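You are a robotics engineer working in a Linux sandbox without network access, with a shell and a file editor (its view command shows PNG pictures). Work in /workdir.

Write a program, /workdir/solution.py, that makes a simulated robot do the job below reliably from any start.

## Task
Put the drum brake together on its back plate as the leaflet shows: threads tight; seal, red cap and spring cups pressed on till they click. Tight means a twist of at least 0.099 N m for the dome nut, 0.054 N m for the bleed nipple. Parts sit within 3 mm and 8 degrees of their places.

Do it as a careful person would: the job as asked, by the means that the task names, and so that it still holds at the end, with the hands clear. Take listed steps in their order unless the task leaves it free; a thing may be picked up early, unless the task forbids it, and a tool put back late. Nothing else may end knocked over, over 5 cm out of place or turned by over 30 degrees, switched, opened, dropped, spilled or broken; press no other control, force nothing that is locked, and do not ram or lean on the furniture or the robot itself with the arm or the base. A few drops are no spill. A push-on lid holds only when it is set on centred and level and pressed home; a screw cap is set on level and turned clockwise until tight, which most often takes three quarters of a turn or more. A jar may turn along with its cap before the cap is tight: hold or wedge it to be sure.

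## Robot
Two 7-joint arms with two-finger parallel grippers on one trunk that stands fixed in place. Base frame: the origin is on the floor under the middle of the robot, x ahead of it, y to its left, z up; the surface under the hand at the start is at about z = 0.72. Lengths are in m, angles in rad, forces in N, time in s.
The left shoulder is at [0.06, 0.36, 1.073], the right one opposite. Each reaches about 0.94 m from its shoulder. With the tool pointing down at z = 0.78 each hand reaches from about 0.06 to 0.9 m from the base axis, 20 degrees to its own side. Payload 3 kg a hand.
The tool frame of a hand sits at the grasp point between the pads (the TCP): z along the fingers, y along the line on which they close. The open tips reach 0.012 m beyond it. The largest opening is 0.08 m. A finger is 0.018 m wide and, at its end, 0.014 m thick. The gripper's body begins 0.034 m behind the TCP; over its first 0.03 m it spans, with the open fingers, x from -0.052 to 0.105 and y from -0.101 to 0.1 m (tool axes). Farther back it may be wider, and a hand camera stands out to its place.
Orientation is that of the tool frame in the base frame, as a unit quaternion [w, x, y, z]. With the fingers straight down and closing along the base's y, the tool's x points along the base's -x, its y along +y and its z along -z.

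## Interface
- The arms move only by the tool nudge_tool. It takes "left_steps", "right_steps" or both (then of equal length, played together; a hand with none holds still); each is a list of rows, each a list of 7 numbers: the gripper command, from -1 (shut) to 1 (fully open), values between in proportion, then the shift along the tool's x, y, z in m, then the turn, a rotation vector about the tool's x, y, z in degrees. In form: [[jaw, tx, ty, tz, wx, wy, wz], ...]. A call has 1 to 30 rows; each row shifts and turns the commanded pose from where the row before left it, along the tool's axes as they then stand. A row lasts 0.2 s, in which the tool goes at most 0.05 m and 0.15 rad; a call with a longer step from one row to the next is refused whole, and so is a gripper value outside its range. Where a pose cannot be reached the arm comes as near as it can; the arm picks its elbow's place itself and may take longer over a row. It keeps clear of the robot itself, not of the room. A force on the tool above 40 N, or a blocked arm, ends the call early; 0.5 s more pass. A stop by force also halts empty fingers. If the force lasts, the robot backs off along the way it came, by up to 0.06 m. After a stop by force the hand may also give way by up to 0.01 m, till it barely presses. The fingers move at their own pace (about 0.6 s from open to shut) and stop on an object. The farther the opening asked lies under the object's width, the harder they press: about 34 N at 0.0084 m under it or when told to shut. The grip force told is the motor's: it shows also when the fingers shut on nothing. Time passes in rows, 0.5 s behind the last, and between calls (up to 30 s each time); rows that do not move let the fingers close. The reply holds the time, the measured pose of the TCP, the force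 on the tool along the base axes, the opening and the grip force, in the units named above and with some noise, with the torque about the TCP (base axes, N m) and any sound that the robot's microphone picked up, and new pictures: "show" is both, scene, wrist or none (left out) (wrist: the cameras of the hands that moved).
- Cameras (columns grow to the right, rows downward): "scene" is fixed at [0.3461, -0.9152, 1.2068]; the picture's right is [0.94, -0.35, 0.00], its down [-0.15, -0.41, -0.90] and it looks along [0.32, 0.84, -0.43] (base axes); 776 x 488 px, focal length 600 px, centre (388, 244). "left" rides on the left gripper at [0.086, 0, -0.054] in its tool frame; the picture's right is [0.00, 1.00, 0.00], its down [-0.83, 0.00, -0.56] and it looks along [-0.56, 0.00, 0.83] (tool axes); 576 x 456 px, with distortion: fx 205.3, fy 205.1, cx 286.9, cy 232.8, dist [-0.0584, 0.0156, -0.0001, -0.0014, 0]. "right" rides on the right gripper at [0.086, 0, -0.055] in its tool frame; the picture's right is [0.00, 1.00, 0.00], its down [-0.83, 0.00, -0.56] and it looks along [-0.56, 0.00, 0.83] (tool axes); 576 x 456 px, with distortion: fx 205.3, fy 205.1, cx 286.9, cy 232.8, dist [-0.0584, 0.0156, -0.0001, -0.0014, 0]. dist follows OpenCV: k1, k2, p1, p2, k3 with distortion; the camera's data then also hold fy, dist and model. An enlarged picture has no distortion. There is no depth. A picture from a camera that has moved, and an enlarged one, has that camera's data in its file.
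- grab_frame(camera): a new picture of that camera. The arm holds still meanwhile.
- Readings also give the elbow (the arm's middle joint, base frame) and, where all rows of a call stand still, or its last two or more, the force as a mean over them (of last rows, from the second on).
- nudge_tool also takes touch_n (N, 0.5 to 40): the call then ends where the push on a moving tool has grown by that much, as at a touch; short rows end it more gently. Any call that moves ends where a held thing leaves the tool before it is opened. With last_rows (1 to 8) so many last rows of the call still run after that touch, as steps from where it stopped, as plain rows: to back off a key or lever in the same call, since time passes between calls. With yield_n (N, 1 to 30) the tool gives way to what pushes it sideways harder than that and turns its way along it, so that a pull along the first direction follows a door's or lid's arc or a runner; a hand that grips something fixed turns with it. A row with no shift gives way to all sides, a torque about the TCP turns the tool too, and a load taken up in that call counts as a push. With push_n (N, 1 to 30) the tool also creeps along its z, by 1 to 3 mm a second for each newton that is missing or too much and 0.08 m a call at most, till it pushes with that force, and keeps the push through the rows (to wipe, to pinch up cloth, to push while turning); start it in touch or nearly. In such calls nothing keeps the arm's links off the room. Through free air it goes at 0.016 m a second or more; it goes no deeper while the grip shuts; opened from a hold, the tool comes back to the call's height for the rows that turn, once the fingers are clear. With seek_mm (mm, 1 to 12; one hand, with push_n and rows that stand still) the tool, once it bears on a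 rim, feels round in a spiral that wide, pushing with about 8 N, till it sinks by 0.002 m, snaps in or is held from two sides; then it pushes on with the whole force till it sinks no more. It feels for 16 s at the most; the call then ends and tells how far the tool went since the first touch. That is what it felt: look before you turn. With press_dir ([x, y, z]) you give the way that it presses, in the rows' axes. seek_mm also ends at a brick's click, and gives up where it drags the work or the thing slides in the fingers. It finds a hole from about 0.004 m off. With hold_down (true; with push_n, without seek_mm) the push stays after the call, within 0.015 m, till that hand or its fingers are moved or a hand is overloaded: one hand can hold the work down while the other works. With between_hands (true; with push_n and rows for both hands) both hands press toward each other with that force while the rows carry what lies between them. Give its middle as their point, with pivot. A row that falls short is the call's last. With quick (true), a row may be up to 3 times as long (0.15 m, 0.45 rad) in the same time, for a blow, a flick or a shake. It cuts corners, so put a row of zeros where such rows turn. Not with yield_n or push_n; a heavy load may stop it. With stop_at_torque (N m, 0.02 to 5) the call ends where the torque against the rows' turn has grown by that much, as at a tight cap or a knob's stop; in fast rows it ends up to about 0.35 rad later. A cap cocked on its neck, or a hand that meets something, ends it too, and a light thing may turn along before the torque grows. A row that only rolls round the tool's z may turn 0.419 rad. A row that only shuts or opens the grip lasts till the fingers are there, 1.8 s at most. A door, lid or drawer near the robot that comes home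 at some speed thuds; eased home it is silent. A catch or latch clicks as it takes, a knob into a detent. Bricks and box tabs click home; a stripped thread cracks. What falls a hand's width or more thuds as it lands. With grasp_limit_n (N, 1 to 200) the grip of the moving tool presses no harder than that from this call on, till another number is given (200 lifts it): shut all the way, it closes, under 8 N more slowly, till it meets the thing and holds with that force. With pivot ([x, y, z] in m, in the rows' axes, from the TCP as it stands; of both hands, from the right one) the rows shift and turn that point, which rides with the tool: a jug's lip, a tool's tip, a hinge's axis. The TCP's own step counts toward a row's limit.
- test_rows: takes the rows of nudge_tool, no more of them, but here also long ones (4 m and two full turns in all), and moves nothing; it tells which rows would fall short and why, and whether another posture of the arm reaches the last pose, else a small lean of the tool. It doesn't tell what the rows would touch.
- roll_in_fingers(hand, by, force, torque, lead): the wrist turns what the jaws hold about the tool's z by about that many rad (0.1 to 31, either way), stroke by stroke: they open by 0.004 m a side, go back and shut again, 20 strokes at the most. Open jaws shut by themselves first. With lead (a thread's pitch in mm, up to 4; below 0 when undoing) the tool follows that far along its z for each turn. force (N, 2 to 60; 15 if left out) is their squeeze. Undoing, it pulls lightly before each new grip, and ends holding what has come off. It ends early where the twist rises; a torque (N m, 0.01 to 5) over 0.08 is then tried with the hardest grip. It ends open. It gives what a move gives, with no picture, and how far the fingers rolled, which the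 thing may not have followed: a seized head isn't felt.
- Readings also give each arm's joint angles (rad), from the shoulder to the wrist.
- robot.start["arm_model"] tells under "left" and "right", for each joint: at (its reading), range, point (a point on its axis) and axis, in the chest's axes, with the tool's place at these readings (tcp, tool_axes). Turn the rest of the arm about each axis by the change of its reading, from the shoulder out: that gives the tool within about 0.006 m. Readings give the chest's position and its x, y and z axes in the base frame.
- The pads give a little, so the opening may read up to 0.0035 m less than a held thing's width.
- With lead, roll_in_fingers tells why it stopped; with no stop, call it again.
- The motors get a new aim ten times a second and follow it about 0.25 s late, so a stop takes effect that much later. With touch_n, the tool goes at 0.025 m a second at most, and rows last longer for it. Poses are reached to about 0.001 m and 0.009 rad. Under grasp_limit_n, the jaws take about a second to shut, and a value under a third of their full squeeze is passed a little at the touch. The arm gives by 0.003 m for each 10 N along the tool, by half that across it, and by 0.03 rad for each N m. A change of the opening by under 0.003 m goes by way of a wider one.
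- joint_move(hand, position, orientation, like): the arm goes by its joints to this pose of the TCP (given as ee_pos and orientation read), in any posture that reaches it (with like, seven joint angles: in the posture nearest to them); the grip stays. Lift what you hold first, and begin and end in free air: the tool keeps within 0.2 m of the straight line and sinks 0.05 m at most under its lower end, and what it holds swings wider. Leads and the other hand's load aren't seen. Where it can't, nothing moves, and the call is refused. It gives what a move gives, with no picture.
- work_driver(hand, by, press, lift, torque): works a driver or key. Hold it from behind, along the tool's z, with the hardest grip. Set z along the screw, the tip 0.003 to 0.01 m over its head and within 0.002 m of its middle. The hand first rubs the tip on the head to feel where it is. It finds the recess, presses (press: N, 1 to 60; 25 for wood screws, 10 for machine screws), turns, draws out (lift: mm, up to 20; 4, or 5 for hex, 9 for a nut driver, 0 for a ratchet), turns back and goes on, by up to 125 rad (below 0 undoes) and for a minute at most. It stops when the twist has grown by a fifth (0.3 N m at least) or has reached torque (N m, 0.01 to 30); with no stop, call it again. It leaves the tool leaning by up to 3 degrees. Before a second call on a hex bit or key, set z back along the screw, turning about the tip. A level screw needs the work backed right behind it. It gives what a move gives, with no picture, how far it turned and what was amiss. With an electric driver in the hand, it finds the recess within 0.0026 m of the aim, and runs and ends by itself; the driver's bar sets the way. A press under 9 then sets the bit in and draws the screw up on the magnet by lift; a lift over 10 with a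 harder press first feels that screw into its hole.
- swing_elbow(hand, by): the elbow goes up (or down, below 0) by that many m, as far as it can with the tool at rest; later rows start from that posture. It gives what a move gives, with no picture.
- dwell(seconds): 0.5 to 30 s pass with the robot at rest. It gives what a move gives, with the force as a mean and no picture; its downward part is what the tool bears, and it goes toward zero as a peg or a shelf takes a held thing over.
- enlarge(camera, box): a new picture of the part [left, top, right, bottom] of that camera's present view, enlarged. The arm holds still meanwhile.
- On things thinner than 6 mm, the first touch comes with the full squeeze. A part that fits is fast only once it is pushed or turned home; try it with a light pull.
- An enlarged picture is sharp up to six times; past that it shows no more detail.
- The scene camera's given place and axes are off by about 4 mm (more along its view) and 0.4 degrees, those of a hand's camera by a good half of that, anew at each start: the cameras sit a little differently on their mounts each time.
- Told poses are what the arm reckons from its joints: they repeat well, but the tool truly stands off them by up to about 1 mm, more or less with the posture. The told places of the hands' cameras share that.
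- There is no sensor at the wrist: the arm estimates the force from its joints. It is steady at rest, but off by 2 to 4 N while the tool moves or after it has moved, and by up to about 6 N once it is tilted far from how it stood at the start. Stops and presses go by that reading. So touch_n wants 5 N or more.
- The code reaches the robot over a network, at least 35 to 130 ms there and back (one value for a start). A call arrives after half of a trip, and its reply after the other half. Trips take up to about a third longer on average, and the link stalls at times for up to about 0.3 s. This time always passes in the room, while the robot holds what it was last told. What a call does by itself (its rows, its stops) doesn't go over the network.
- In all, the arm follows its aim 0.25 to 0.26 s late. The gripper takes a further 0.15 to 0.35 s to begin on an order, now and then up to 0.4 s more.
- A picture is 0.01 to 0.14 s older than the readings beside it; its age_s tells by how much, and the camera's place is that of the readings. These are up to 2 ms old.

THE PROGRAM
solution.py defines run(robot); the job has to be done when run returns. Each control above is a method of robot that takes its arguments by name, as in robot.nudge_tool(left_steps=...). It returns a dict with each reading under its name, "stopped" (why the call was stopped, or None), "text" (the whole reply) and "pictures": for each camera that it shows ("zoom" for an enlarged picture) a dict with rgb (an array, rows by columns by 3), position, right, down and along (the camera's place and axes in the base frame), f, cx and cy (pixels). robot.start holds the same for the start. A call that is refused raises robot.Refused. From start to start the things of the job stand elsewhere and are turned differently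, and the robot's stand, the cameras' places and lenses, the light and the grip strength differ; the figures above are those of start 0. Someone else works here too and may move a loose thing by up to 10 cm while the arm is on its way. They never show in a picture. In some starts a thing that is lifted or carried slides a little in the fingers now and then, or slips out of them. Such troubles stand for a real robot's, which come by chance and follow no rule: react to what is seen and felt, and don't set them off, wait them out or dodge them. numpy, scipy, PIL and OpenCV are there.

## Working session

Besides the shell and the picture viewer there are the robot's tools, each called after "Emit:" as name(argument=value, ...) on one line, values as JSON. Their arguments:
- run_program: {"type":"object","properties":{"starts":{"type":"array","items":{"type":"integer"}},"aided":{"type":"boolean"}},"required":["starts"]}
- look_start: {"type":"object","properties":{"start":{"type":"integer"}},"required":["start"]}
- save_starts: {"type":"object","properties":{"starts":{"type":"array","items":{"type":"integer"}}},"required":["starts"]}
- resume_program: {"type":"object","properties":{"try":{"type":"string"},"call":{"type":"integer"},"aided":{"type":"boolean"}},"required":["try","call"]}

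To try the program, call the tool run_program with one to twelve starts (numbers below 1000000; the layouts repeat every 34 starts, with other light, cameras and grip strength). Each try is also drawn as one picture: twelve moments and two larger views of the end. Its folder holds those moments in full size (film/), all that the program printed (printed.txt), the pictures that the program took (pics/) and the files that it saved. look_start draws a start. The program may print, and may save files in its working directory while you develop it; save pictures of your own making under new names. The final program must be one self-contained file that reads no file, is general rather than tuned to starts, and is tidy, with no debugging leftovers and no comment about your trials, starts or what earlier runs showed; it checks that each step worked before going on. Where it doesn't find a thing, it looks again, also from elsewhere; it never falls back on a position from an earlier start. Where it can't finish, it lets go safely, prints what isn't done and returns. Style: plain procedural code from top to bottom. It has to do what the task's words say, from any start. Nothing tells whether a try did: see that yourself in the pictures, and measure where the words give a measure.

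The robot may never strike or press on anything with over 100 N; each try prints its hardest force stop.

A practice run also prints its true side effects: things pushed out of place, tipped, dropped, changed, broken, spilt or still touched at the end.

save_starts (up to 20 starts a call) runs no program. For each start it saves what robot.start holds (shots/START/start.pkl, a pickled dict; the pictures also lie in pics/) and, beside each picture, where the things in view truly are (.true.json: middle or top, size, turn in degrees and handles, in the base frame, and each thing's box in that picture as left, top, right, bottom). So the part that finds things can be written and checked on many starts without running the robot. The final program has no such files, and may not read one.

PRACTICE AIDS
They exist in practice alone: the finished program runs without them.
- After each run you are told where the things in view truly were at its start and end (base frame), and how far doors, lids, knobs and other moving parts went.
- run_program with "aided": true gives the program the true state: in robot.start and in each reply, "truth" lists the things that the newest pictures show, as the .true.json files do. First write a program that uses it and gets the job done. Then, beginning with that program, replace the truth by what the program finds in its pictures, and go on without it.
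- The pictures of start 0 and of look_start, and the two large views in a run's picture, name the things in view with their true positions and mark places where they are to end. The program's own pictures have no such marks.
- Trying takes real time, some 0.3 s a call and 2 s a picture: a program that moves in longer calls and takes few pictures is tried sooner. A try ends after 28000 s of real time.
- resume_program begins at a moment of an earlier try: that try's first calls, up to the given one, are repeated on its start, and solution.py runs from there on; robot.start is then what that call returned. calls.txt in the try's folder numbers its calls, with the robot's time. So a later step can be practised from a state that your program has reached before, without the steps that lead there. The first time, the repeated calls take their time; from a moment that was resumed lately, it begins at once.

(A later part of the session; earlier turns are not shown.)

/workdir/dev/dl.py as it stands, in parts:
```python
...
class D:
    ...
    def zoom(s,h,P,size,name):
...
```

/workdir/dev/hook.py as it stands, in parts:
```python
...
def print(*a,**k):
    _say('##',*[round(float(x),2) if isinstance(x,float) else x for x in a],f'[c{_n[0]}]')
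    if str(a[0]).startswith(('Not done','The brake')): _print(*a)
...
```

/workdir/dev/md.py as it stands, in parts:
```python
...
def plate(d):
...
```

Emit:
run_program(starts=[29,30,31,32,33])

```text
start 29: the program ran to its end; ended at 1682 s after 779 calls; force stops 0; side effects: none; picture: runs/031_start29/film.png
truly, at the start (base frame, m): brake back plate middle [0.739, 0.061, 0.75], turned 81.0 degrees; brake shoe middle [0.591, 0.471, 0.744], turned 74.0 degrees; steady spring middle [0.415, -0.22, 0.727], turned 73.0 degrees; brake shoe middle [0.566, 0.383, 0.744], turned -106.0 degrees; steady spring middle [0.518, 0.081, 0.727], turned -95.0 degrees; adjuster strut middle [0.606, 0.205, 0.731], turned 177.0 degrees; anchor link middle [0.605, -0.283, 0.741], turned -90.0 degrees; wheel cylinder middle [0.508, -0.38, 0.742], turned 26.0 degrees; dome nut middle [0.51, -0.021, 0.728], turned 66.0 degrees; spring cup middle [0.545, -0.231, 0.739], turned -90.0 degrees; dome nut middle [0.579, 0.118, 0.728], turned 103.0 degrees; spring cup middle [0.545, -0.293, 0.739], turned -90.0 degrees; bleed nipple middle [0.508, -0.327, 0.731], turned -72.0 degrees; dust cap middle [0.812, -0.24, 0.727], turned 120.0 degrees; hub seal middle [0.413, -0.019, 0.726], turned -171.0 degrees; spring board middle [0.605, -0.2, 0.729], turned -90.0 degrees
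truly, at the end (base frame, m): brake back plate middle [0.644, 0.043, 0.75], turned 82.0 degrees; brake shoe middle [0.64, -0.002, 0.757], turned -99.0 degrees; steady spring middle [0.653, 0.107, 0.766], turned 78.0 degrees; brake shoe middle [0.654, 0.088, 0.757], turned 81.0 degrees; steady spring middle [0.635, -0.021, 0.766], turned -149.0 degrees; adjuster strut middle [0.61, 0.049, 0.763], turned -99.0 degrees; anchor link middle [0.706, 0.034, 0.761], turned 81.0 degrees; wheel cylinder middle [0.58, 0.052, 0.756], turned 81.0 degrees; dome nut middle [0.703, 0.013, 0.771], turned -26.0 degrees; spring cup middle [0.634, -0.022, 0.777], turned -79.0 degrees; dome nut middle [0.709, 0.055, 0.771], turned -86.0 degrees; spring cup middle [0.653, 0.108, 0.777], turned -65.0 degrees; bleed nipple middle [0.58, 0.052, 0.785], turned 104.0 degrees; dust cap middle [0.58, 0.052, 0.794], turned 160.0 degrees; hub seal middle [0.644, 0.043, 0.753], turned -160.0 degrees; shoe board middle [0.567, 0.387, 0.731], turned -106.0 degrees
Setback: the adjuster strut is not where it should be.
The brake is put together.

start 30: the program ran to its end; ended at 1665 s after 785 calls; force stops 0; side effects: none; picture: runs/031_start30/film.png
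truly, at the start (base frame, m): brake back plate middle [0.76, 0.041, 0.75], turned -24.0 degrees; brake shoe middle [0.655, 0.418, 0.744], turned 90.0 degrees; steady spring middle [0.694, -0.408, 0.727], turned -109.0 degrees; brake shoe middle [0.584, 0.554, 0.735], turned -106.0 degrees; steady spring middle [0.714, -0.443, 0.727], turned 27.0 degrees; adjuster strut middle [0.506, 0.23, 0.729], turned 72.0 degrees; anchor link middle [0.655, -0.333, 0.741], turned -90.0 degrees; wheel cylinder middle [0.764, -0.394, 0.742], turned -78.0 degrees; dome nut middle [0.589, -0.189, 0.737], turned 77.0 degrees; spring cup middle [0.595, -0.281, 0.739], turned -90.0 degrees; dome nut middle [0.652, -0.465, 0.728], turned 168.0 degrees; spring cup middle [0.595, -0.343, 0.739], turned -90.0 degrees; bleed nipple middle [0.71, -0.207, 0.74], turned 56.0 degrees; dust cap middle [0.495, 0.06, 0.727], turned -127.0 degrees; hub seal middle [0.537, -0.035, 0.726], turned -31.0 degrees; spring board middle [0.655, -0.25, 0.729], turned -90.0 degrees
truly, at the end (base frame, m): brake back plate middle [0.652, 0.038, 0.75], turned -18.0 degrees; brake shoe middle [0.609, 0.05, 0.757], turned 162.0 degrees; steady spring middle [0.59, 0.059, 0.766], turned 6.0 degrees; brake shoe middle [0.696, 0.021, 0.757], turned -18.0 degrees; steady spring middle [0.716, 0.018, 0.766], turned 152.0 degrees; adjuster strut middle [0.664, 0.071, 0.763], turned -18.0 degrees; anchor link middle [0.633, -0.021, 0.761], turned -18.0 degrees; wheel cylinder middle [0.672, 0.099, 0.756], turned -20.0 degrees; dome nut middle [0.613, -0.015, 0.771], turned -61.0 degrees; spring cup middle [0.589, 0.058, 0.777], turned -52.0 degrees; dome nut middle [0.653, -0.028, 0.771], turned 57.0 degrees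; spring cup middle [0.715, 0.019, 0.777], turned -19.0 degrees; bleed nipple middle [0.672, 0.099, 0.785], turned -116.0 degrees; dust cap middle [0.672, 0.099, 0.794], turned -119.0 degrees; hub seal middle [0.652, 0.038, 0.753], turned -13.0 degrees; shoe board middle [0.655, 0.33, 0.731], turned -90.0 degrees
Setback: the adjuster strut is not on its seat.
The brake is put together.

start 31: the program ran to its end; ended at 1562 s after 759 calls; force stops 0; side effects: none; picture: runs/031_start31/film.png
truly, at the start (base frame, m): brake back plate middle [0.765, -0.046, 0.75], turned -89.0 degrees; brake shoe middle [0.701, 0.343, 0.744], turned 90.0 degrees; steady spring middle [0.633, -0.324, 0.736], turned 9.0 degrees; brake shoe middle [0.702, 0.252, 0.744], turned -90.0 degrees; steady spring middle [0.568, -0.048, 0.727], turned 56.0 degrees; adjuster strut middle [0.613, 0.089, 0.736], turned -84.0 degrees; anchor link middle [0.705, -0.433, 0.741], turned -90.0 degrees; wheel cylinder middle [0.79, -0.294, 0.751], turned 91.0 degrees; dome nut middle [0.768, -0.554, 0.728], turned -146.0 degrees; spring cup middle [0.645, -0.381, 0.739], turned -90.0 degrees; dome nut middle [0.571, -0.5, 0.728], turned 32.0 degrees; spring cup middle [0.645, -0.443, 0.739], turned -90.0 degrees; bleed nipple middle [0.553, -0.178, 0.731], turned -29.0 degrees; dust cap middle [0.554, -0.263, 0.727], turned -129.0 degrees; hub seal middle [0.596, -0.116, 0.726], turned -172.0 degrees; spring board middle [0.705, -0.35, 0.729], turned -90.0 degrees
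truly, at the end (base frame, m): brake back plate middle [0.686, -0.085, 0.75], turned -90.0 degrees; brake shoe middle [0.683, -0.039, 0.757], turned 90.0 degrees; steady spring middle [0.685, -0.151, 0.766], turned 75.0 degrees; brake shoe middle [0.683, -0.131, 0.757], turned -91.0 degrees; steady spring middle [0.685, -0.019, 0.766], turned 143.0 degrees; adjuster strut middle [0.72, -0.086, 0.763], turned -90.0 degrees; anchor link middle [0.623, -0.085, 0.761], turned -90.0 degrees; wheel cylinder middle [0.75, -0.085, 0.756], turned 88.0 degrees; dome nut middle [0.623, -0.106, 0.771], turned 102.0 degrees; spring cup middle [0.686, -0.019, 0.777], turned -88.0 degrees; dome nut middle [0.623, -0.064, 0.771], turned -78.0 degrees; spring cup middle [0.686, -0.151, 0.777], turned -70.0 degrees; bleed nipple middle [0.75, -0.085, 0.785], turned 113.0 degrees; dust cap middle [0.75, -0.085, 0.794], turned -61.0 degrees; hub seal middle [0.686, -0.085, 0.753], turned -173.0 degrees
The brake is put together.

start 32: the program ran to its end; ended at 1825 s after 889 calls; force stops 0; side effects: none; picture: runs/031_start32/film.png
truly, at the start (base frame, m): brake back plate middle [0.818, 0.096, 0.75], turned -178.0 degrees; brake shoe middle [0.627, 0.497, 0.744], turned 92.0 degrees; steady spring middle [0.751, -0.146, 0.727], turned 151.0 degrees; brake shoe middle [0.612, 0.301, 0.744], turned 9.0 degrees; steady spring middle [0.611, -0.135, 0.736], turned -14.0 degrees; adjuster strut middle [0.611, 0.157, 0.731], turned -4.0 degrees; anchor link middle [0.634, -0.28, 0.741], turned -95.0 degrees; wheel cylinder middle [0.805, -0.333, 0.733], turned 34.0 degrees; dome nut middle [0.511, -0.141, 0.728], turned 117.0 degrees; spring cup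 middle [0.579, -0.223, 0.739], turned -95.0 degrees; dome nut middle [0.712, -0.08, 0.737], turned -59.0 degrees; spring cup middle [0.574, -0.284, 0.739], turned -95.0 degrees; bleed nipple middle [0.51, -0.299, 0.731], turned -137.0 degrees; dust cap middle [0.68, 0.11, 0.727], turned -176.0 degrees; hub seal middle [0.597, -0.004, 0.726], turned 93.0 degrees; shoe board middle [0.629, 0.409, 0.731], turned -88.0 degrees
truly, at the end (base frame, m): brake back plate middle [0.614, 0.049, 0.75], turned -172.0 degrees; brake shoe middle [0.658, 0.057, 0.757], turned 8.0 degrees; steady spring middle [0.549, 0.04, 0.766], turned 148.0 degrees; brake shoe middle [0.567, 0.045, 0.757], turned -172.0 degrees; steady spring middle [0.68, 0.058, 0.766], turned 80.0 degrees; adjuster strut middle [0.617, 0.015, 0.763], turned 8.0 degrees; anchor link middle [0.605, 0.111, 0.761], turned -172.0 degrees; wheel cylinder middle [0.623, -0.015, 0.756], turned 7.0 degrees; dome nut middle [0.584, 0.108, 0.771], turned -37.0 degrees; spring cup middle [0.68, 0.058, 0.777], turned -63.0 degrees; dome nut middle [0.626, 0.114, 0.771], turned 83.0 degrees; spring cup middle [0.549, 0.039, 0.777], turned -86.0 degrees; bleed nipple middle [0.623, -0.015, 0.785], turned 30.0 degrees; dust cap middle [0.623, -0.015, 0.794], turned 148.0 degrees; hub seal middle [0.614, 0.049, 0.753], turned -157.0 degrees; shoe board middle [0.629, 0.409, 0.731], turned -88.0 degrees
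Setback: the hub seal has slipped out.
The brake is put together.

start 33: the program ran to its end; ended at 1853 s after 870 calls; force stops 0; side effects: none; picture: runs/031_start33/film.png
truly, at the start (base frame, m): brake back plate middle [0.768, -0.064, 0.75], turned 140.0 degrees; brake shoe middle [0.589, 0.336, 0.744], turned 85.0 degrees; steady spring middle [0.605, -0.311, 0.736], turned -173.0 degrees; brake shoe middle [0.58, 0.244, 0.744], turned -95.0 degrees; steady spring middle [0.655, -0.484, 0.726], turned -179.0 degrees; adjuster strut middle [0.514, -0.011, 0.731], turned 138.0 degrees; anchor link middle [0.601, -0.436, 0.741], turned -86.0 degrees; wheel cylinder middle [0.457, -0.26, 0.742], turned -107.0 degrees; dome nut middle [0.639, -0.411, 0.737], turned 119.0 degrees; spring cup middle [0.538, -0.388, 0.739], turned -86.0 degrees; dome nut middle [0.347, -0.372, 0.728], turned -58.0 degrees; spring cup middle [0.542, -0.45, 0.739], turned -86.0 degrees; bleed nipple middle [0.573, -0.22, 0.731], turned 165.0 degrees; dust cap middle [0.819, -0.455, 0.727], turned -157.0 degrees; hub seal middle [0.537, -0.54, 0.726], turned 24.0 degrees; spring board middle [0.596, -0.353, 0.729], turned -86.0 degrees
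truly, at the end (base frame, m): brake back plate middle [0.629, -0.025, 0.75], turned 142.0 degrees; brake shoe middle [0.666, -0.051, 0.757], turned -38.0 degrees; steady spring middle [0.681, -0.066, 0.766], turned -84.0 degrees; brake shoe middle [0.594, 0.005, 0.757], turned 142.0 degrees; steady spring middle [0.577, 0.015, 0.766], turned -67.0 degrees; adjuster strut middle [0.607, -0.052, 0.763], turned 142.0 degrees; anchor link middle [0.667, 0.025, 0.761], turned 141.0 degrees; wheel cylinder middle [0.589, -0.076, 0.756], turned -40.0 degrees; dome nut middle [0.684, 0.012, 0.771], turned 32.0 degrees; spring cup middle [0.681, -0.066, 0.777], turned -55.0 degrees; dome nut middle [0.651, 0.037, 0.771], turned 152.0 degrees; spring cup middle [0.577, 0.015, 0.777], turned -54.0 degrees; bleed nipple middle [0.589, -0.076, 0.785], turned -16.0 degrees; dust cap middle [0.589, -0.076, 0.794], turned -107.0 degrees; hub seal middle [0.629, -0.025, 0.753], turned 78.0 degrees; spring board middle [0.596, -0.353, 0.729], turned -86.0 degrees
Setback: the adjuster strut is not on its seat.
The brake is put together.
```

View /workdir/runs/031_start33/film.png

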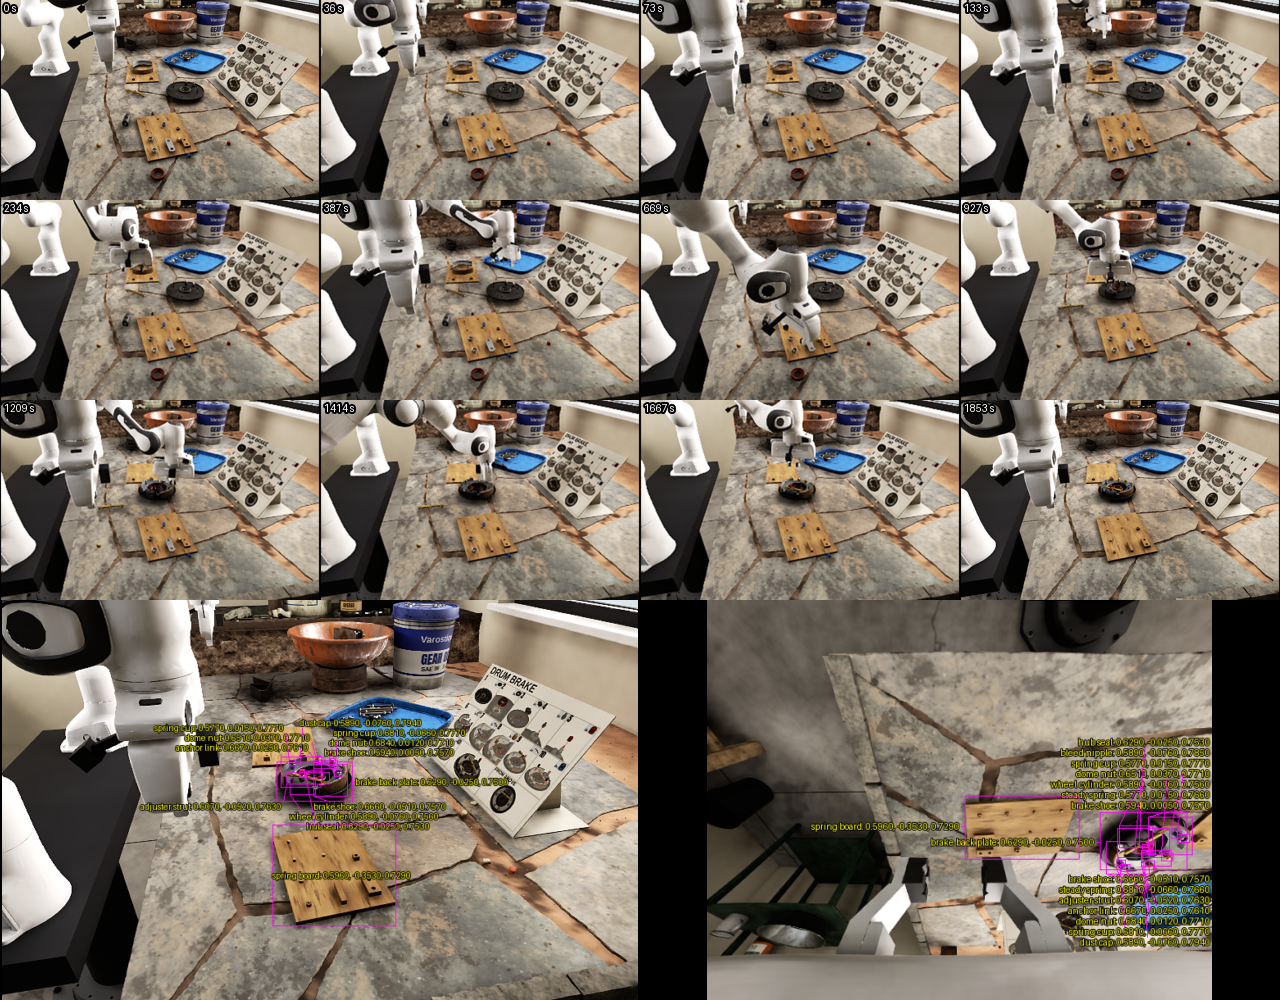

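```bash
cd /workdir/runs; ls 031_start29; for s in 29 30 31 32 33; do echo == $s; cat 031_start$s/printed.txt; done; head -5 031_start29/calls.txt | cut -c1-300; grep -n -i "snap\|click\|thud\|crack" 031_start33/calls.txt | cut -c1-200 | head -20
```

```text
calls.txt
film
film.png
pics
printed.txt
solution.py
== 29
Setback: the adjuster strut is not where it should be.
The brake is put together.
== 30
Setback: the adjuster strut is not on its seat.
The brake is put together.
== 31
The brake is put together.
== 32
Setback: the hub seal has slipped out.
The brake is put together.
== 33
Setback: the adjuster strut is not on its seat.
The brake is put together.
1 4.0 s nudge_tool
2 4.1 s enlarge
3 4.2 s enlarge
4 7.6 s nudge_tool
5 7.6 s enlarge
```

```bash
cd /workdir/runs; ls 031_start30/pics | head -5; ls 031_start30/pics | wc -l; python3 - <<'E'
import glob,json,cv2,numpy as np
for s in (29,30,33):
    fs=sorted(glob.glob(f'031_start{s}/pics/*.png'))
    print(s,len(fs),fs[-1])
print(open(fs[-1][:-4]+'.json').read()[:600] if glob.glob(fs[-1][:-4]+'.json') else 'nojson')
E
```

```text
000_left.json
000_left.png
000_right.json
000_right.png
000_scene.json
306
29 167 031_start29/pics/831_zoom.png
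30 153 031_start30/pics/836_zoom.png
33 191 031_start33/pics/923_zoom.png
{"position": [0.5439, -0.0625, 0.8622], "right": [-0.9265, 0.3764, -0.0046], "down": [0.3129, 0.7767, 0.5466], "along": [0.2094, 0.5049, -0.8374], "f": 267.8, "cx": 394.0, "cy": 236.0, "age_s": 0.039}
```

```bash
cd /workdir/runs; python3 - <<'E'
import glob,json,cv2,numpy as np
def sheet(s,fs,name):
    ims=[]
    for f in fs:
        im=cv2.imread(f); im=cv2.resize(im,(300,238)); cv2.putText(im,f"{s}:{f.split('/')[-1][:3]}",(3,16),0,.55,(0,255,255),2); ims.append(im)
    while len(ims)%6: ims.append(np.zeros_like(ims[0]))
    cv2.imwrite(name,np.vstack([np.hstack(ims[i:i+6]) for i in range(0,len(ims),6)]))
for s,n in ((30,'m.png'),(33,'m2.png'),(29,'m3.png')):
    fs=sorted(glob.glob(f'031_start{s}/pics/*zoom.png'))
    sheet(s,fs[-48:-24],'/workdir/dev/'+n)
E
```

```text
(no output)
```

View /workdir/dev/m.png

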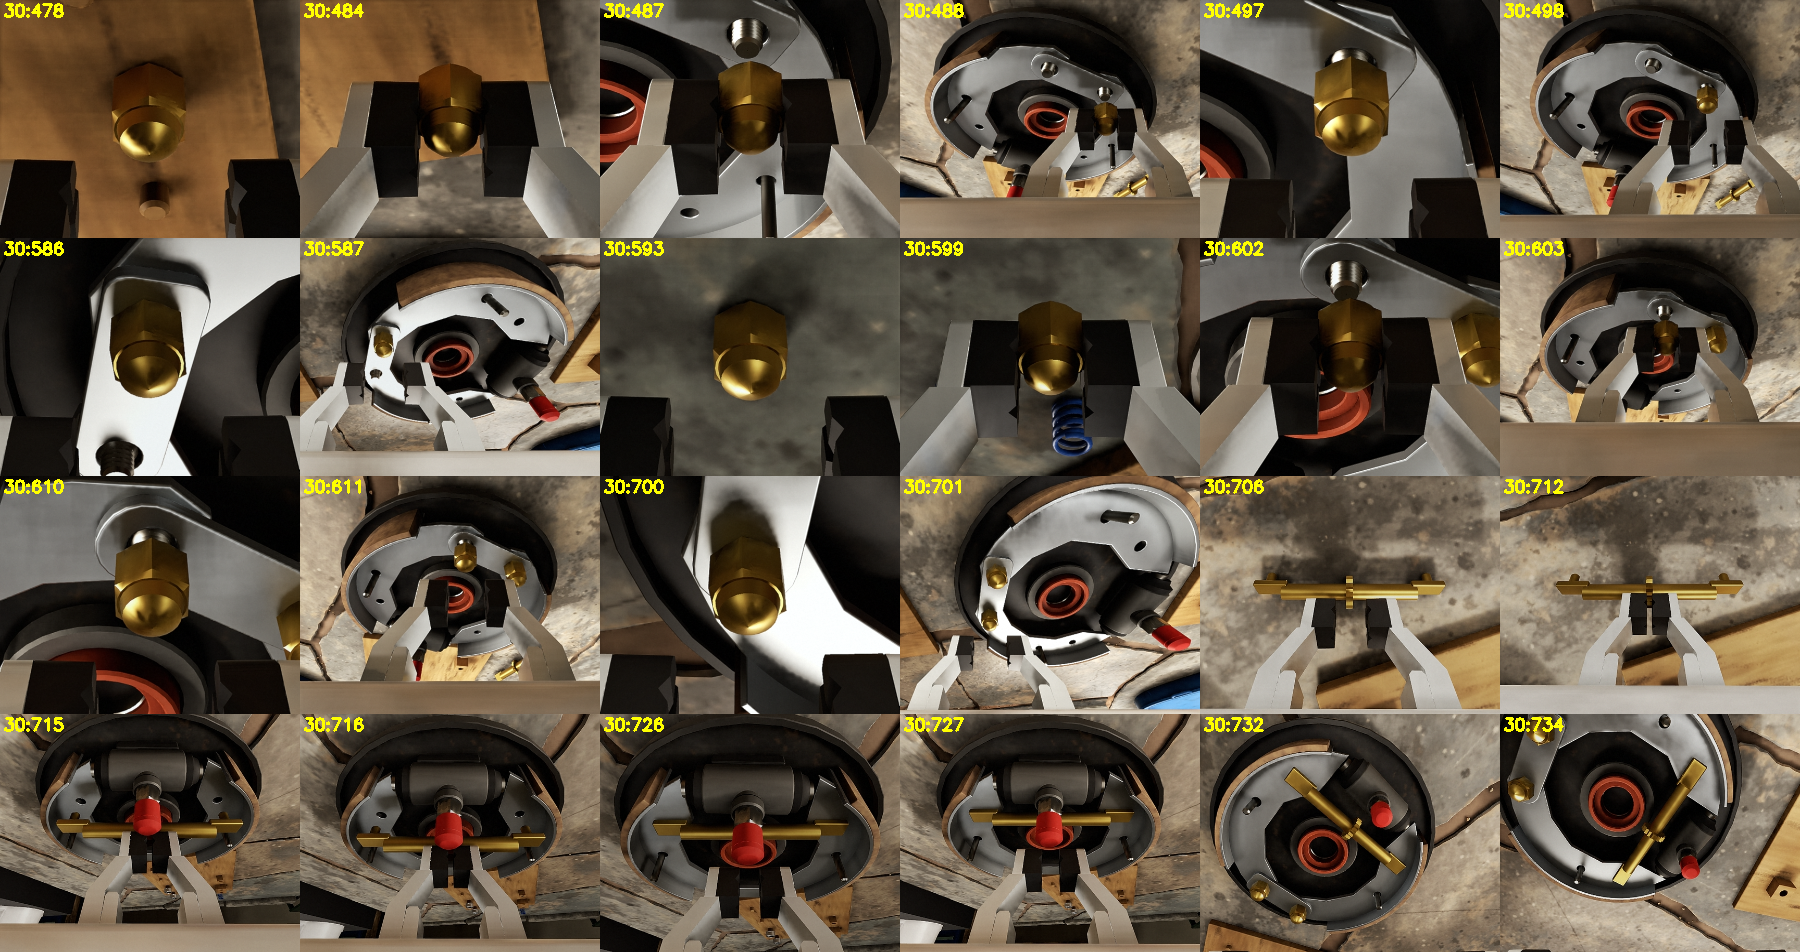

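View /workdir/dev/m2.png

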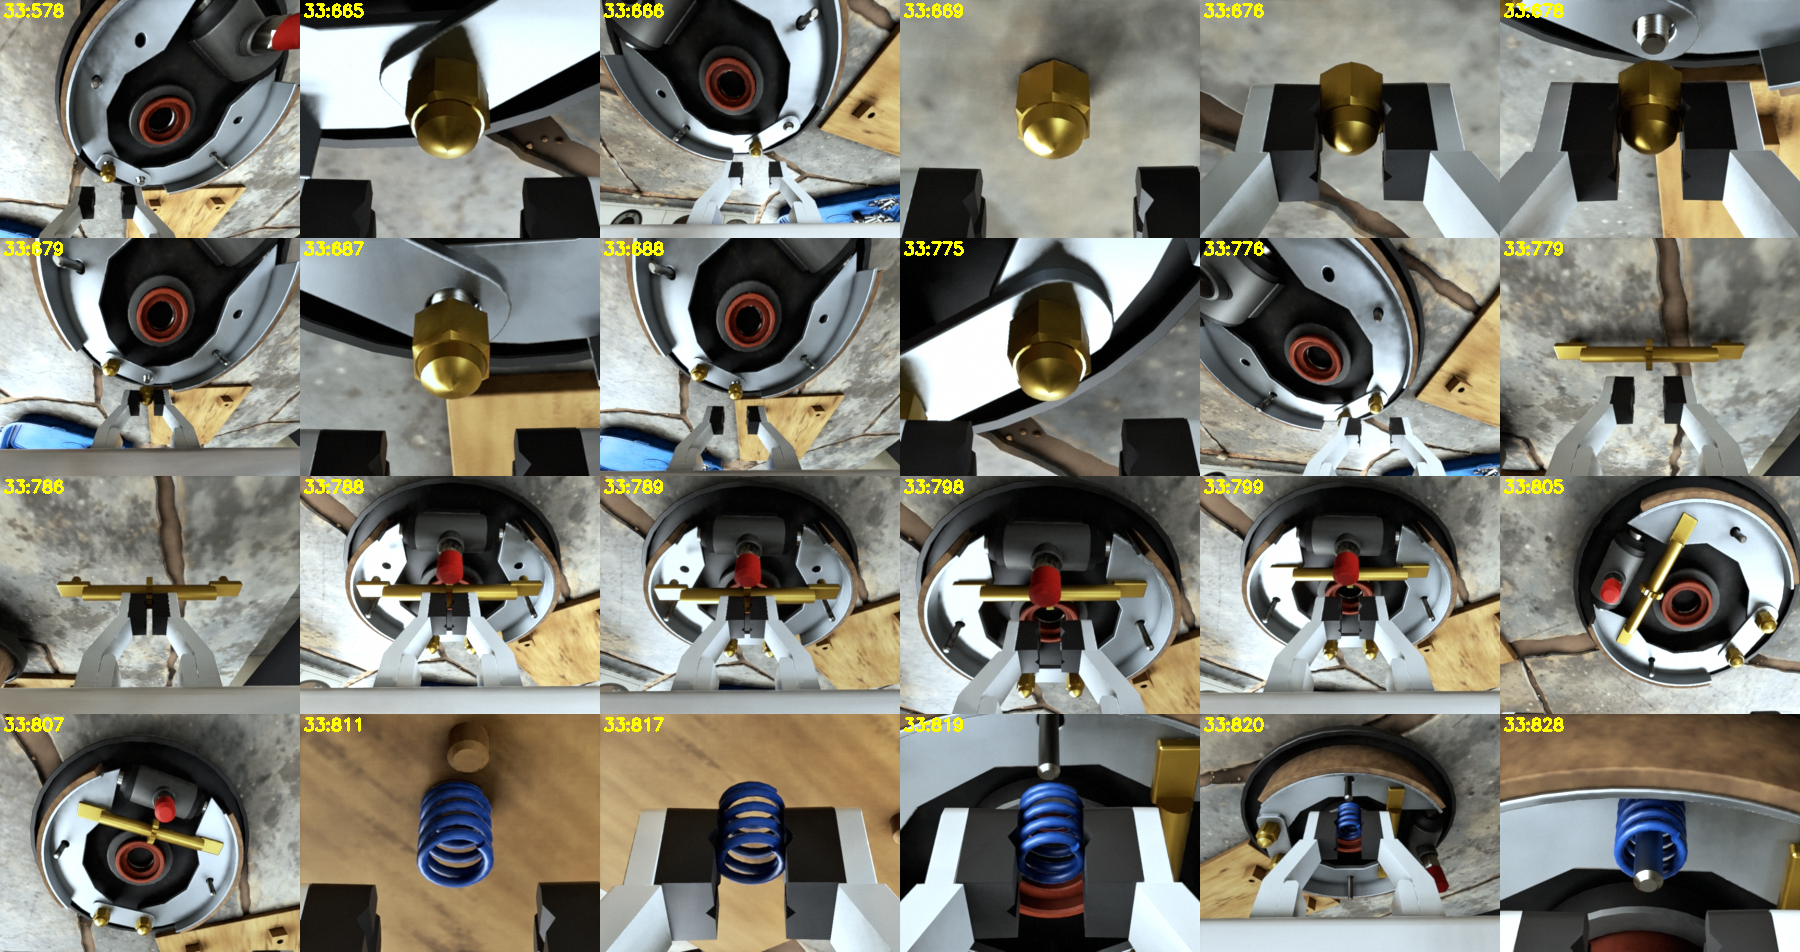

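View /workdir/dev/m3.png

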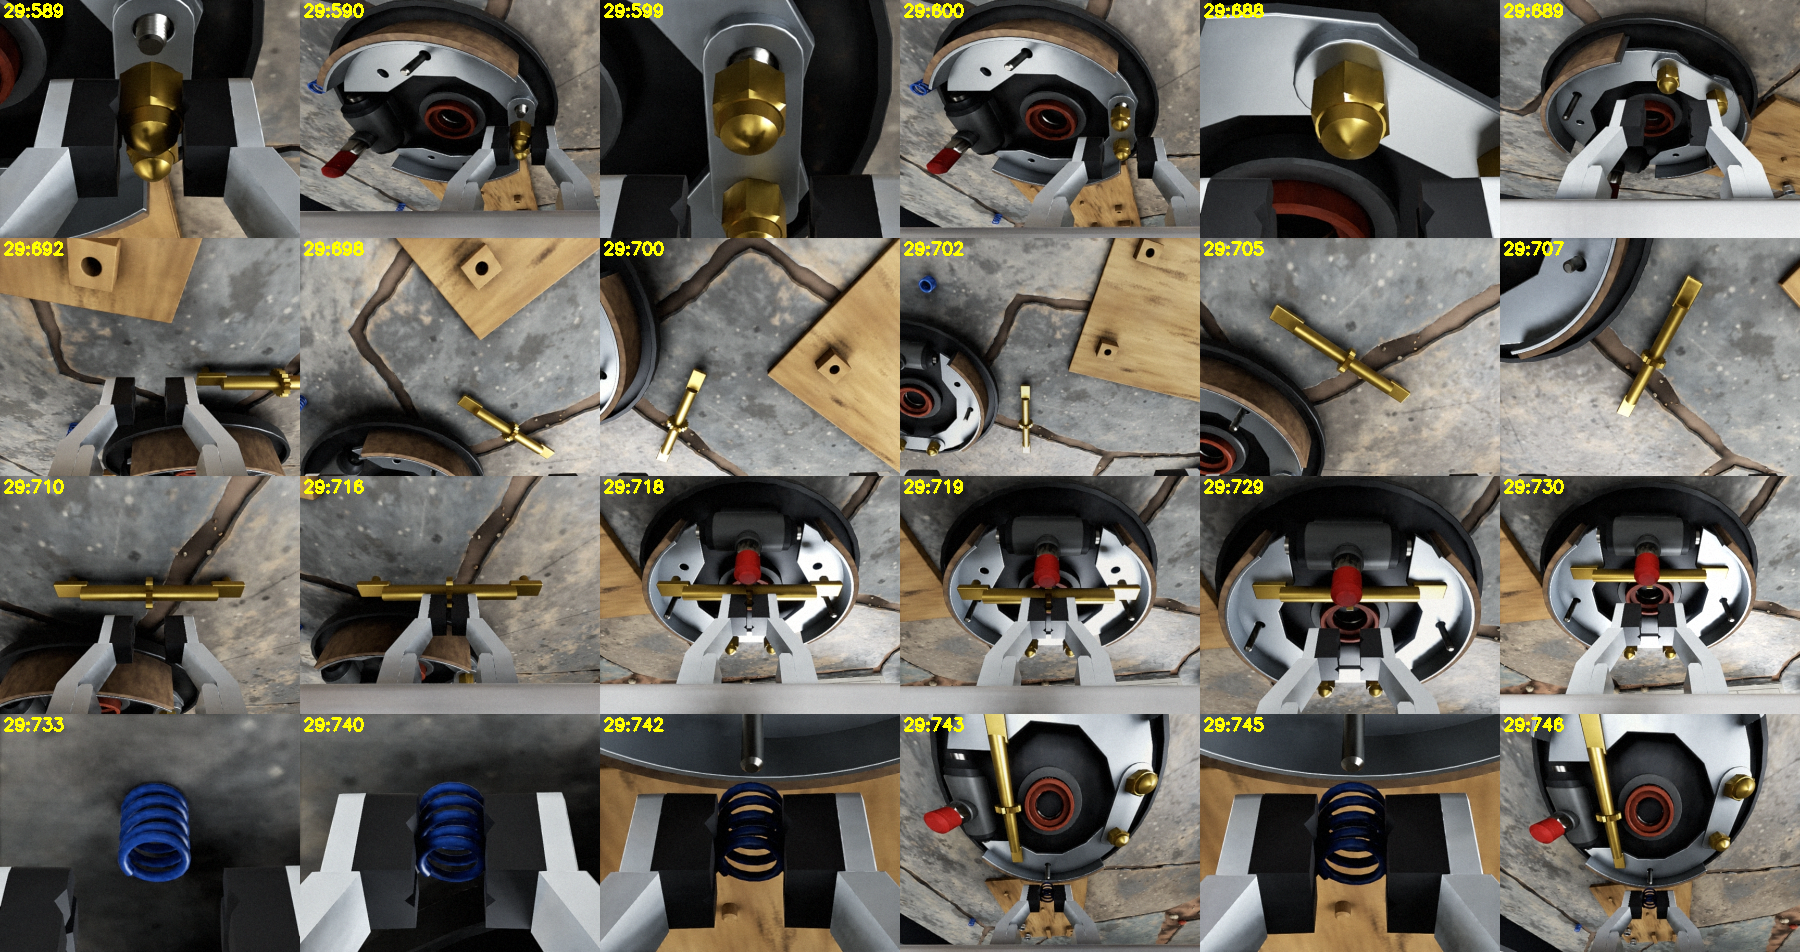

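Emit:
run_program(starts=[54,55,56,57,58])

```text
start 54: the program ran to its end; ended at 1908 s after 839 calls; force stops 0; side effects: none; picture: runs/032_start54/film.png
truly, at the start (base frame, m): brake back plate middle [0.714, -0.071, 0.75], turned 75.0 degrees; brake shoe middle [0.557, 0.323, 0.744], turned 90.0 degrees; steady spring middle [0.469, -0.093, 0.727], turned -178.0 degrees; brake shoe middle [0.558, 0.231, 0.744], turned -90.0 degrees; steady spring middle [0.492, -0.257, 0.736], turned 115.0 degrees; adjuster strut middle [0.545, 0.114, 0.743], turned 17.0 degrees; anchor link middle [0.562, -0.463, 0.741], turned -90.0 degrees; wheel cylinder middle [0.634, -0.536, 0.745], turned 87.0 degrees; dome nut middle [0.569, -0.035, 0.728], turned 62.0 degrees; spring cup middle [0.502, -0.411, 0.739], turned -90.0 degrees; dome nut middle [0.373, -0.128, 0.728], turned 71.0 degrees; spring cup middle [0.502, -0.473, 0.739], turned -90.0 degrees; bleed nipple middle [0.757, -0.34, 0.731], turned 162.0 degrees; dust cap middle [0.476, -0.376, 0.736], turned -109.0 degrees; hub seal middle [0.536, -0.098, 0.726], turned -29.0 degrees; spring board middle [0.562, -0.38, 0.729], turned -90.0 degrees
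truly, at the end (base frame, m): brake back plate middle [0.657, -0.025, 0.75], turned 75.0 degrees; brake shoe middle [0.648, -0.07, 0.757], turned -105.0 degrees; steady spring middle [0.639, -0.088, 0.766], turned -174.0 degrees; brake shoe middle [0.672, 0.019, 0.757], turned 74.0 degrees; steady spring middle [0.676, 0.04, 0.766], turned 138.0 degrees; adjuster strut middle [0.625, -0.016, 0.763], turned 75.0 degrees; anchor link middle [0.718, -0.041, 0.761], turned 74.0 degrees; wheel cylinder middle [0.595, -0.008, 0.756], turned 72.0 degrees; dome nut middle [0.712, -0.061, 0.771], turned -86.0 degrees; spring cup middle [0.64, -0.088, 0.777], turned -51.0 degrees; dome nut middle [0.723, -0.021, 0.771], turned -86.0 degrees; spring cup middle [0.675, 0.039, 0.777], turned -80.0 degrees; bleed nipple middle [0.595, -0.008, 0.785], turned -24.0 degrees; dust cap middle [0.595, -0.008, 0.794], turned -60.0 degrees; hub seal middle [0.657, -0.025, 0.753], turned -35.0 degrees; spring board middle [0.562, -0.38, 0.729], turned -90.0 degrees
Setback: the steady spring cannot be set down as it is held.
The brake is put together.

start 55: the program ran to its end; ended at 1671 s after 796 calls; force stops 0; side effects: none; picture: runs/032_start55/film.png
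truly, at the start (base frame, m): brake back plate middle [0.693, -0.016, 0.75], turned -17.0 degrees; brake shoe middle [0.605, 0.368, 0.744], turned 90.0 degrees; steady spring middle [0.674, -0.275, 0.736], turned -10.0 degrees; brake shoe middle [0.605, 0.276, 0.744], turned -90.0 degrees; steady spring middle [0.67, -0.318, 0.736], turned 82.0 degrees; adjuster strut middle [0.494, 0.251, 0.729], turned 90.0 degrees; anchor link middle [0.605, -0.383, 0.741], turned -90.0 degrees; wheel cylinder middle [0.727, -0.436, 0.742], turned -69.0 degrees; dome nut middle [0.402, -0.336, 0.728], turned 57.0 degrees; spring cup middle [0.545, -0.331, 0.739], turned -90.0 degrees; dome nut middle [0.534, -0.114, 0.728], turned 27.0 degrees; spring cup middle [0.545, -0.393, 0.739], turned -90.0 degrees; bleed nipple middle [0.496, -0.369, 0.731], turned 43.0 degrees; dust cap middle [0.434, -0.189, 0.727], turned 166.0 degrees; hub seal middle [0.495, 0.009, 0.726], turned -67.0 degrees; spring board middle [0.605, -0.3, 0.729], turned -90.0 degrees
truly, at the end (base frame, m): brake back plate middle [0.632, -0.014, 0.75], turned -18.0 degrees; brake shoe middle [0.587, -0.002, 0.757], turned 163.0 degrees; steady spring middle [0.572, 0.007, 0.766], turned 92.0 degrees; brake shoe middle [0.675, -0.031, 0.757], turned -18.0 degrees; steady spring middle [0.694, -0.033, 0.766], turned -12.0 degrees; adjuster strut middle [0.642, 0.018, 0.763], turned -18.0 degrees; anchor link middle [0.613, -0.074, 0.761], turned -17.0 degrees; wheel cylinder middle [0.652, 0.047, 0.756], turned -20.0 degrees; dome nut middle [0.633, -0.08, 0.771], turned -123.0 degrees; spring cup middle [0.569, 0.007, 0.777], turned -136.0 degrees; dome nut middle [0.593, -0.067, 0.771], turned -120.0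 degrees; spring cup middle [0.695, -0.034, 0.777], turned -54.0 degrees; bleed nipple middle [0.652, 0.047, 0.785], turned -55.0 degrees; dust cap middle [0.652, 0.047, 0.794], turned -121.0 degrees; hub seal middle [0.632, -0.014, 0.753], turned -6.0 degrees; spring board middle [0.605, -0.3, 0.729], turned -90.0 degrees
Setback: the hub seal has slipped out.
The brake is put together.

start 56: the program ran to its end; ended at 1673 s after 806 calls; force stops 0; side effects: none; picture: runs/032_start56/film.png
truly, at the start (base frame, m): brake back plate middle [0.688, -0.094, 0.75], turned -83.0 degrees; brake shoe middle [0.598, 0.339, 0.744], turned 96.0 degrees; steady spring middle [0.49, -0.212, 0.727], turned 129.0 degrees; brake shoe middle [0.608, 0.248, 0.744], turned -84.0 degrees; steady spring middle [0.523, -0.108, 0.727], turned 161.0 degrees; adjuster strut middle [0.596, 0.12, 0.738], turned -82.0 degrees; anchor link middle [0.655, -0.433, 0.741], turned -90.0 degrees; wheel cylinder middle [0.799, -0.365, 0.742], turned -10.0 degrees; dome nut middle [0.787, -0.319, 0.728], turned -119.0 degrees; spring cup middle [0.595, -0.381, 0.739], turned -90.0 degrees; dome nut middle [0.686, -0.331, 0.737], turned -128.0 degrees; spring cup middle [0.595, -0.443, 0.739], turned -90.0 degrees; bleed nipple middle [0.565, -0.505, 0.731], turned -89.0 degrees; dust cap middle [0.571, -0.277, 0.736], turned -38.0 degrees; hub seal middle [0.506, -0.055, 0.726], turned 165.0 degrees; spring board middle [0.655, -0.35, 0.729], turned -90.0 degrees
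truly, at the end (base frame, m): brake back plate middle [0.65, -0.048, 0.75], turned -85.0 degrees; brake shoe middle [0.643, -0.003, 0.757], turned 95.0 degrees; steady spring middle [0.657, -0.114, 0.766], turned 169.0 degrees; brake shoe middle [0.652, -0.094, 0.757], turned -85.0 degrees; steady spring middle [0.643, 0.018, 0.766], turned -163.0 degrees; adjuster strut middle [0.684, -0.046, 0.763], turned -85.0 degrees; anchor link middle [0.588, -0.054, 0.761], turned -85.0 degrees; wheel cylinder middle [0.714, -0.042, 0.756], turned 94.0 degrees; dome nut middle [0.59, -0.075, 0.771], turned 169.0 degrees; spring cup middle [0.644, 0.018, 0.777], turned -75.0 degrees; dome nut middle [0.586, -0.033, 0.771], turned 167.0 degrees; spring cup middle [0.657, -0.114, 0.777], turned -45.0 degrees; bleed nipple middle [0.714, -0.042, 0.785], turned 119.0 degrees; dust cap middle [0.714, -0.042, 0.794], turned 21.0 degrees; hub seal middle [0.65, -0.048, 0.753], turned 177.0 degrees; spring board middle [0.655, -0.35, 0.729], turned -90.0 degrees
Setback: the wheel cylinder has slipped out.
Setback: the dome nut is not where it should be.
Setback: the steady spring cannot be set down as it is held.
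The brake is put together.

start 57: the program ran to its end; ended at 1550 s after 763 calls; force stops 0; side effects: none; picture: runs/032_start57/film.png
truly, at the start (base frame, m): brake back plate middle [0.666, -0.001, 0.75], turned -82.0 degrees; brake shoe middle [0.556, 0.385, 0.744], turned 96.0 degrees; steady spring middle [0.679, -0.308, 0.736], turned -70.0 degrees; brake shoe middle [0.565, 0.293, 0.744], turned -84.0 degrees; steady spring middle [0.459, -0.304, 0.727], turned 61.0 degrees; adjuster strut middle [0.576, 0.189, 0.746], turned 6.0 degrees; anchor link middle [0.605, -0.383, 0.741], turned -90.0 degrees; wheel cylinder middle [0.468, -0.399, 0.742], turned -107.0 degrees; dome nut middle [0.676, -0.465, 0.728], turned 142.0 degrees; spring cup middle [0.545, -0.331, 0.739], turned -90.0 degrees; dome nut middle [0.648, -0.414, 0.737], turned 174.0 degrees; spring cup middle [0.545, -0.393, 0.739], turned -90.0 degrees; bleed nipple middle [0.446, -0.149, 0.731], turned -9.0 degrees; dust cap middle [0.568, -0.138, 0.727], turned -145.0 degrees; hub seal middle [0.512, -0.086, 0.726], turned -7.0 degrees; shoe board middle [0.565, 0.297, 0.731], turned -84.0 degrees
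truly, at the end (base frame, m): brake back plate middle [0.637, -0.001, 0.75], turned -82.0 degrees; brake shoe middle [0.628, 0.044, 0.757], turned 98.0 degrees; steady spring middle [0.628, 0.065, 0.766], turned -87.0 degrees; brake shoe middle [0.64, -0.047, 0.757], turned -83.0 degrees; steady spring middle [0.646, -0.067, 0.766], turned 109.0 degrees; adjuster strut middle [0.67, 0.003, 0.763], turned -83.0 degrees; anchor link middle [0.574, -0.01, 0.761], turned -83.0 degrees; wheel cylinder middle [0.7, 0.008, 0.756], turned -84.0 degrees; dome nut middle [0.578, -0.03, 0.771], turned 45.0 degrees; spring cup middle [0.628, 0.064, 0.777], turned -59.0 degrees; dome nut middle [0.572, 0.011, 0.771], turned 46.0 degrees; spring cup middle [0.646, -0.066, 0.777], turned -52.0 degrees; bleed nipple middle [0.7, 0.008, 0.785], turned 120.0 degrees; dust cap middle [0.7, 0.008, 0.794], turned -133.0 degrees; hub seal middle [0.637, -0.001, 0.753], turned 4.0 degrees; shoe board middle [0.565, 0.297, 0.731], turned -84.0 degrees
The brake is put together.

start 58: the program ran to its end; ended at 1881 s after 856 calls; force stops 0; side effects: none; picture: runs/032_start58/film.png
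truly, at the start (base frame, m): brake back plate middle [0.674, 0.05, 0.75], turned -89.0 degrees; brake shoe middle [0.646, 0.454, 0.744], turned 82.0 degrees; steady spring middle [0.538, 0.006, 0.727], turned -142.0 degrees; brake shoe middle [0.633, 0.363, 0.744], turned -98.0 degrees; steady spring middle [0.759, -0.234, 0.727], turned -93.0 degrees; adjuster strut middle [0.568, 0.294, 0.74], turned -32.0 degrees; anchor link middle [0.655, -0.283, 0.741], turned -90.0 degrees; wheel cylinder middle [0.707, -0.354, 0.733], turned -56.0 degrees; dome nut middle [0.582, -0.174, 0.737], turned -175.0 degrees; spring cup middle [0.595, -0.231, 0.739], turned -90.0 degrees; dome nut middle [0.85, 0.01, 0.728], turned -84.0 degrees; spring cup middle [0.595, -0.293, 0.739], turned -90.0 degrees; bleed nipple middle [0.655, -0.366, 0.726], turned 119.0 degrees; dust cap middle [0.389, -0.148, 0.727], turned 7.0 degrees; hub seal middle [0.512, -0.112, 0.726], turned 99.0 degrees; spring board middle [0.655, -0.2, 0.729], turned -90.0 degrees
truly, at the end (base frame, m): brake back plate middle [0.657, 0.043, 0.75], turned -89.0 degrees; brake shoe middle [0.653, 0.089, 0.757], turned 91.0 degrees; steady spring middle [0.654, 0.11, 0.766], turned 140.0 degrees; brake shoe middle [0.654, -0.003, 0.757], turned -89.0 degrees; steady spring middle [0.658, -0.023, 0.766], turned -20.0 degrees; adjuster strut middle [0.69, 0.043, 0.763], turned -89.0 degrees; anchor link middle [0.594, 0.042, 0.761], turned -89.0 degrees; wheel cylinder middle [0.72, 0.045, 0.756], turned 89.0 degrees; dome nut middle [0.593, 0.063, 0.771], turned 107.0 degrees; spring cup middle [0.655, 0.109, 0.777], turned -75.0 degrees; dome nut middle [0.594, 0.021, 0.771], turned -134.0 degrees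; spring cup middle [0.658, -0.023, 0.777], turned -70.0 degrees; bleed nipple middle [0.72, 0.045, 0.785], turned 54.0 degrees; dust cap middle [0.72, 0.045, 0.794], turned -29.0 degrees; hub seal middle [0.657, 0.043, 0.753], turned 112.0 degrees; shoe board middle [0.634, 0.367, 0.731], turned -98.0 degrees
Setback: the adjuster strut has slipped out.
Setback: the adjuster strut cannot be set down as it is held.
The brake is put together.
```

```bash
cd /workdir/dev; cat > t67.py <<'E'
import numpy as np
# plate(x,y,turn); shoes; springs; strut; link; cylinder; nuts; cups; nipple; cap; seal
D={
29:((644,43,82),[(640,-2,-99),(654,88,81)],[(653,107),(635,-21)],(610,49,-99),(706,34,81),(580,52,81),[(703,13),(709,55)],[(634,-22),(653,108)],(580,52),(580,52),(644,43)),
30:((652,38,-18),[(609,50,162),(696,21,-18)],[(590,59),(716,18)],(664,71,-18),(633,-21,-18),(672,99,-20),[(613,-15),(653,-28)],[(589,58),(715,19)],(672,99),(672,99),(652,38)),
31:((686,-85,-90),[(683,-39,90),(683,-131,-91)],[(685,-151),(685,-19)],(720,-86,-90),(623,-85,-90),(750,-85,88),[(623,-106),(623,-64)],[(686,-19),(686,-151)],(750,-85),(750,-85),(686,-85)),
32:((614,49,-172),[(658,57,8),(567,45,-172)],[(549,40),(680,58)],(617,15,8),(605,111,-172),(623,-15,7),[(584,108),(626,114)],[(680,58),(549,39)],(623,-15),(623,-15),(614,49)),
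33:((629,-25,142),[(666,-51,-38),(594,5,142)],[(681,-66),(577,15)],(607,-52,142),(667,25,141),(589,-76,-40),[(684,12),(651,37)],[(681,-66),(577,15)],(589,-76),(589,-76),(629,-25)),
54:((657,-25,75),[(648,-70,-105),(672,19,74)],[(639,-88),(676,40)],(625,-16,75),(718,-41,74),(595,-8,72),[(712,-61),(723,-21)],[(640,-88),(675,39)],(595,-8),(595,-8),(657,-25)),
55:((632,-14,-18),[(587,-2,163),(675,-31,-18)],[(572,7),(694,-33)],(642,18,-18),(613,-74,-17),(652,47,-20),[(633,-80),(593,-67)],[(569,7),(695,-34)],(652,47),(652,47),(632,-14)),
56:((650,-48,-85),[(643,-3,95),(652,-94,-85)],[(657,-114),(643,18)],(684,-46,-85),(588,-54,-85),(714,-42,94),[(590,-75),(586,-33)],[(644,18),(657,-114)],(714,-42),(714,-42),(650,-48)),
57:((637,-1,-82),[(628,44,98),(640,-47,-83)],[(628,65),(646,-67)],(670,3,-83),(574,-10,-83),(700,8,-84),[(578,-30),(572,11)],[(628,64),(646,-66)],(700,8),(700,8),(637,-1)),
58:((657,43,-89),[(653,89,91),(654,-3,-89)],[(654,110),(658,-23)],(690,43,-89),(594,42,-89),(720,45,89),[(593,63),(594,21)],[(655,109),(658,-23)],(720,45),(720,45),(657,43))}
N=['shoe','spring','strut','link','cyl','nut','cup','nipple','cap','seal']
S=[[(46,-3),(-46,-3)],[(66,0),(-66,0)],[(0,34.1)],[(0,-63)],[(0,64)],[(21,-63),(-21,-63)],[(66,0),(-66,0)],[(0,64)],[(0,64)],[(0,0)]]
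for s,(P,*parts) in D.items():
    a=np.radians(P[2]); R=np.array([[np.cos(a),np.sin(a)],[-np.sin(a),np.cos(a)]]); out=[]
    for n,seats,ps in zip(N,S,parts):
        for p in (ps if isinstance(ps,list) else [ps]):
            q=R@(np.array(p[:2])-P[:2]); e=min(np.hypot(*(q-t)) for t in seats)
            t=abs((p[2]-P[2]+90)%180-90) if len(p)>2 else 0
            out.append((e,t,n))
    print(s,'worst offset %.1f mm (%s)'%(max(out)[0],max(out)[2]),'worst turn',max(o[1] for o in out))
E
python3 t67.py; cmp /workdir/solution.py /workdir/runs/032_start54/solution.py && cmp /workdir/solution.py /workdir/runs/031_start29/solution.py && echo same; cd /workdir/runs; python3 - <<'E'
import glob,cv2,numpy as np
ims=[]
for r in sorted(glob.glob('031_start*'))+sorted(glob.glob('032_start*')):
    f=sorted(glob.glob(r+'/pics/*zoom.png'))[-1]; im=cv2.imread(f); im=cv2.resize(im,(384,304)); cv2.putText(im,r[4:],(3,18),0,.6,(0,255,255),2); ims.append(im)
cv2.imwrite('/workdir/dev/m.png',np.vstack([np.hstack(ims[:5]),np.hstack(ims[5:])]))
E
```

```text
29 worst offset 1.4 mm (spring) worst turn 1
30 worst offset 1.8 mm (shoe) worst turn 2
31 worst offset 1.0 mm (strut) worst turn 2
32 worst offset 1.8 mm (shoe) worst turn 1
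33 worst offset 1.1 mm (shoe) worst turn 2
54 worst offset 2.3 mm (spring) worst turn 3
55 worst offset 2.8 mm (spring) worst turn 2
56 worst offset 1.3 mm (spring) worst turn 1
57 worst offset 1.1 mm (strut) worst turn 2
58 worst offset 2.1 mm (spring) worst turn 2
same
```

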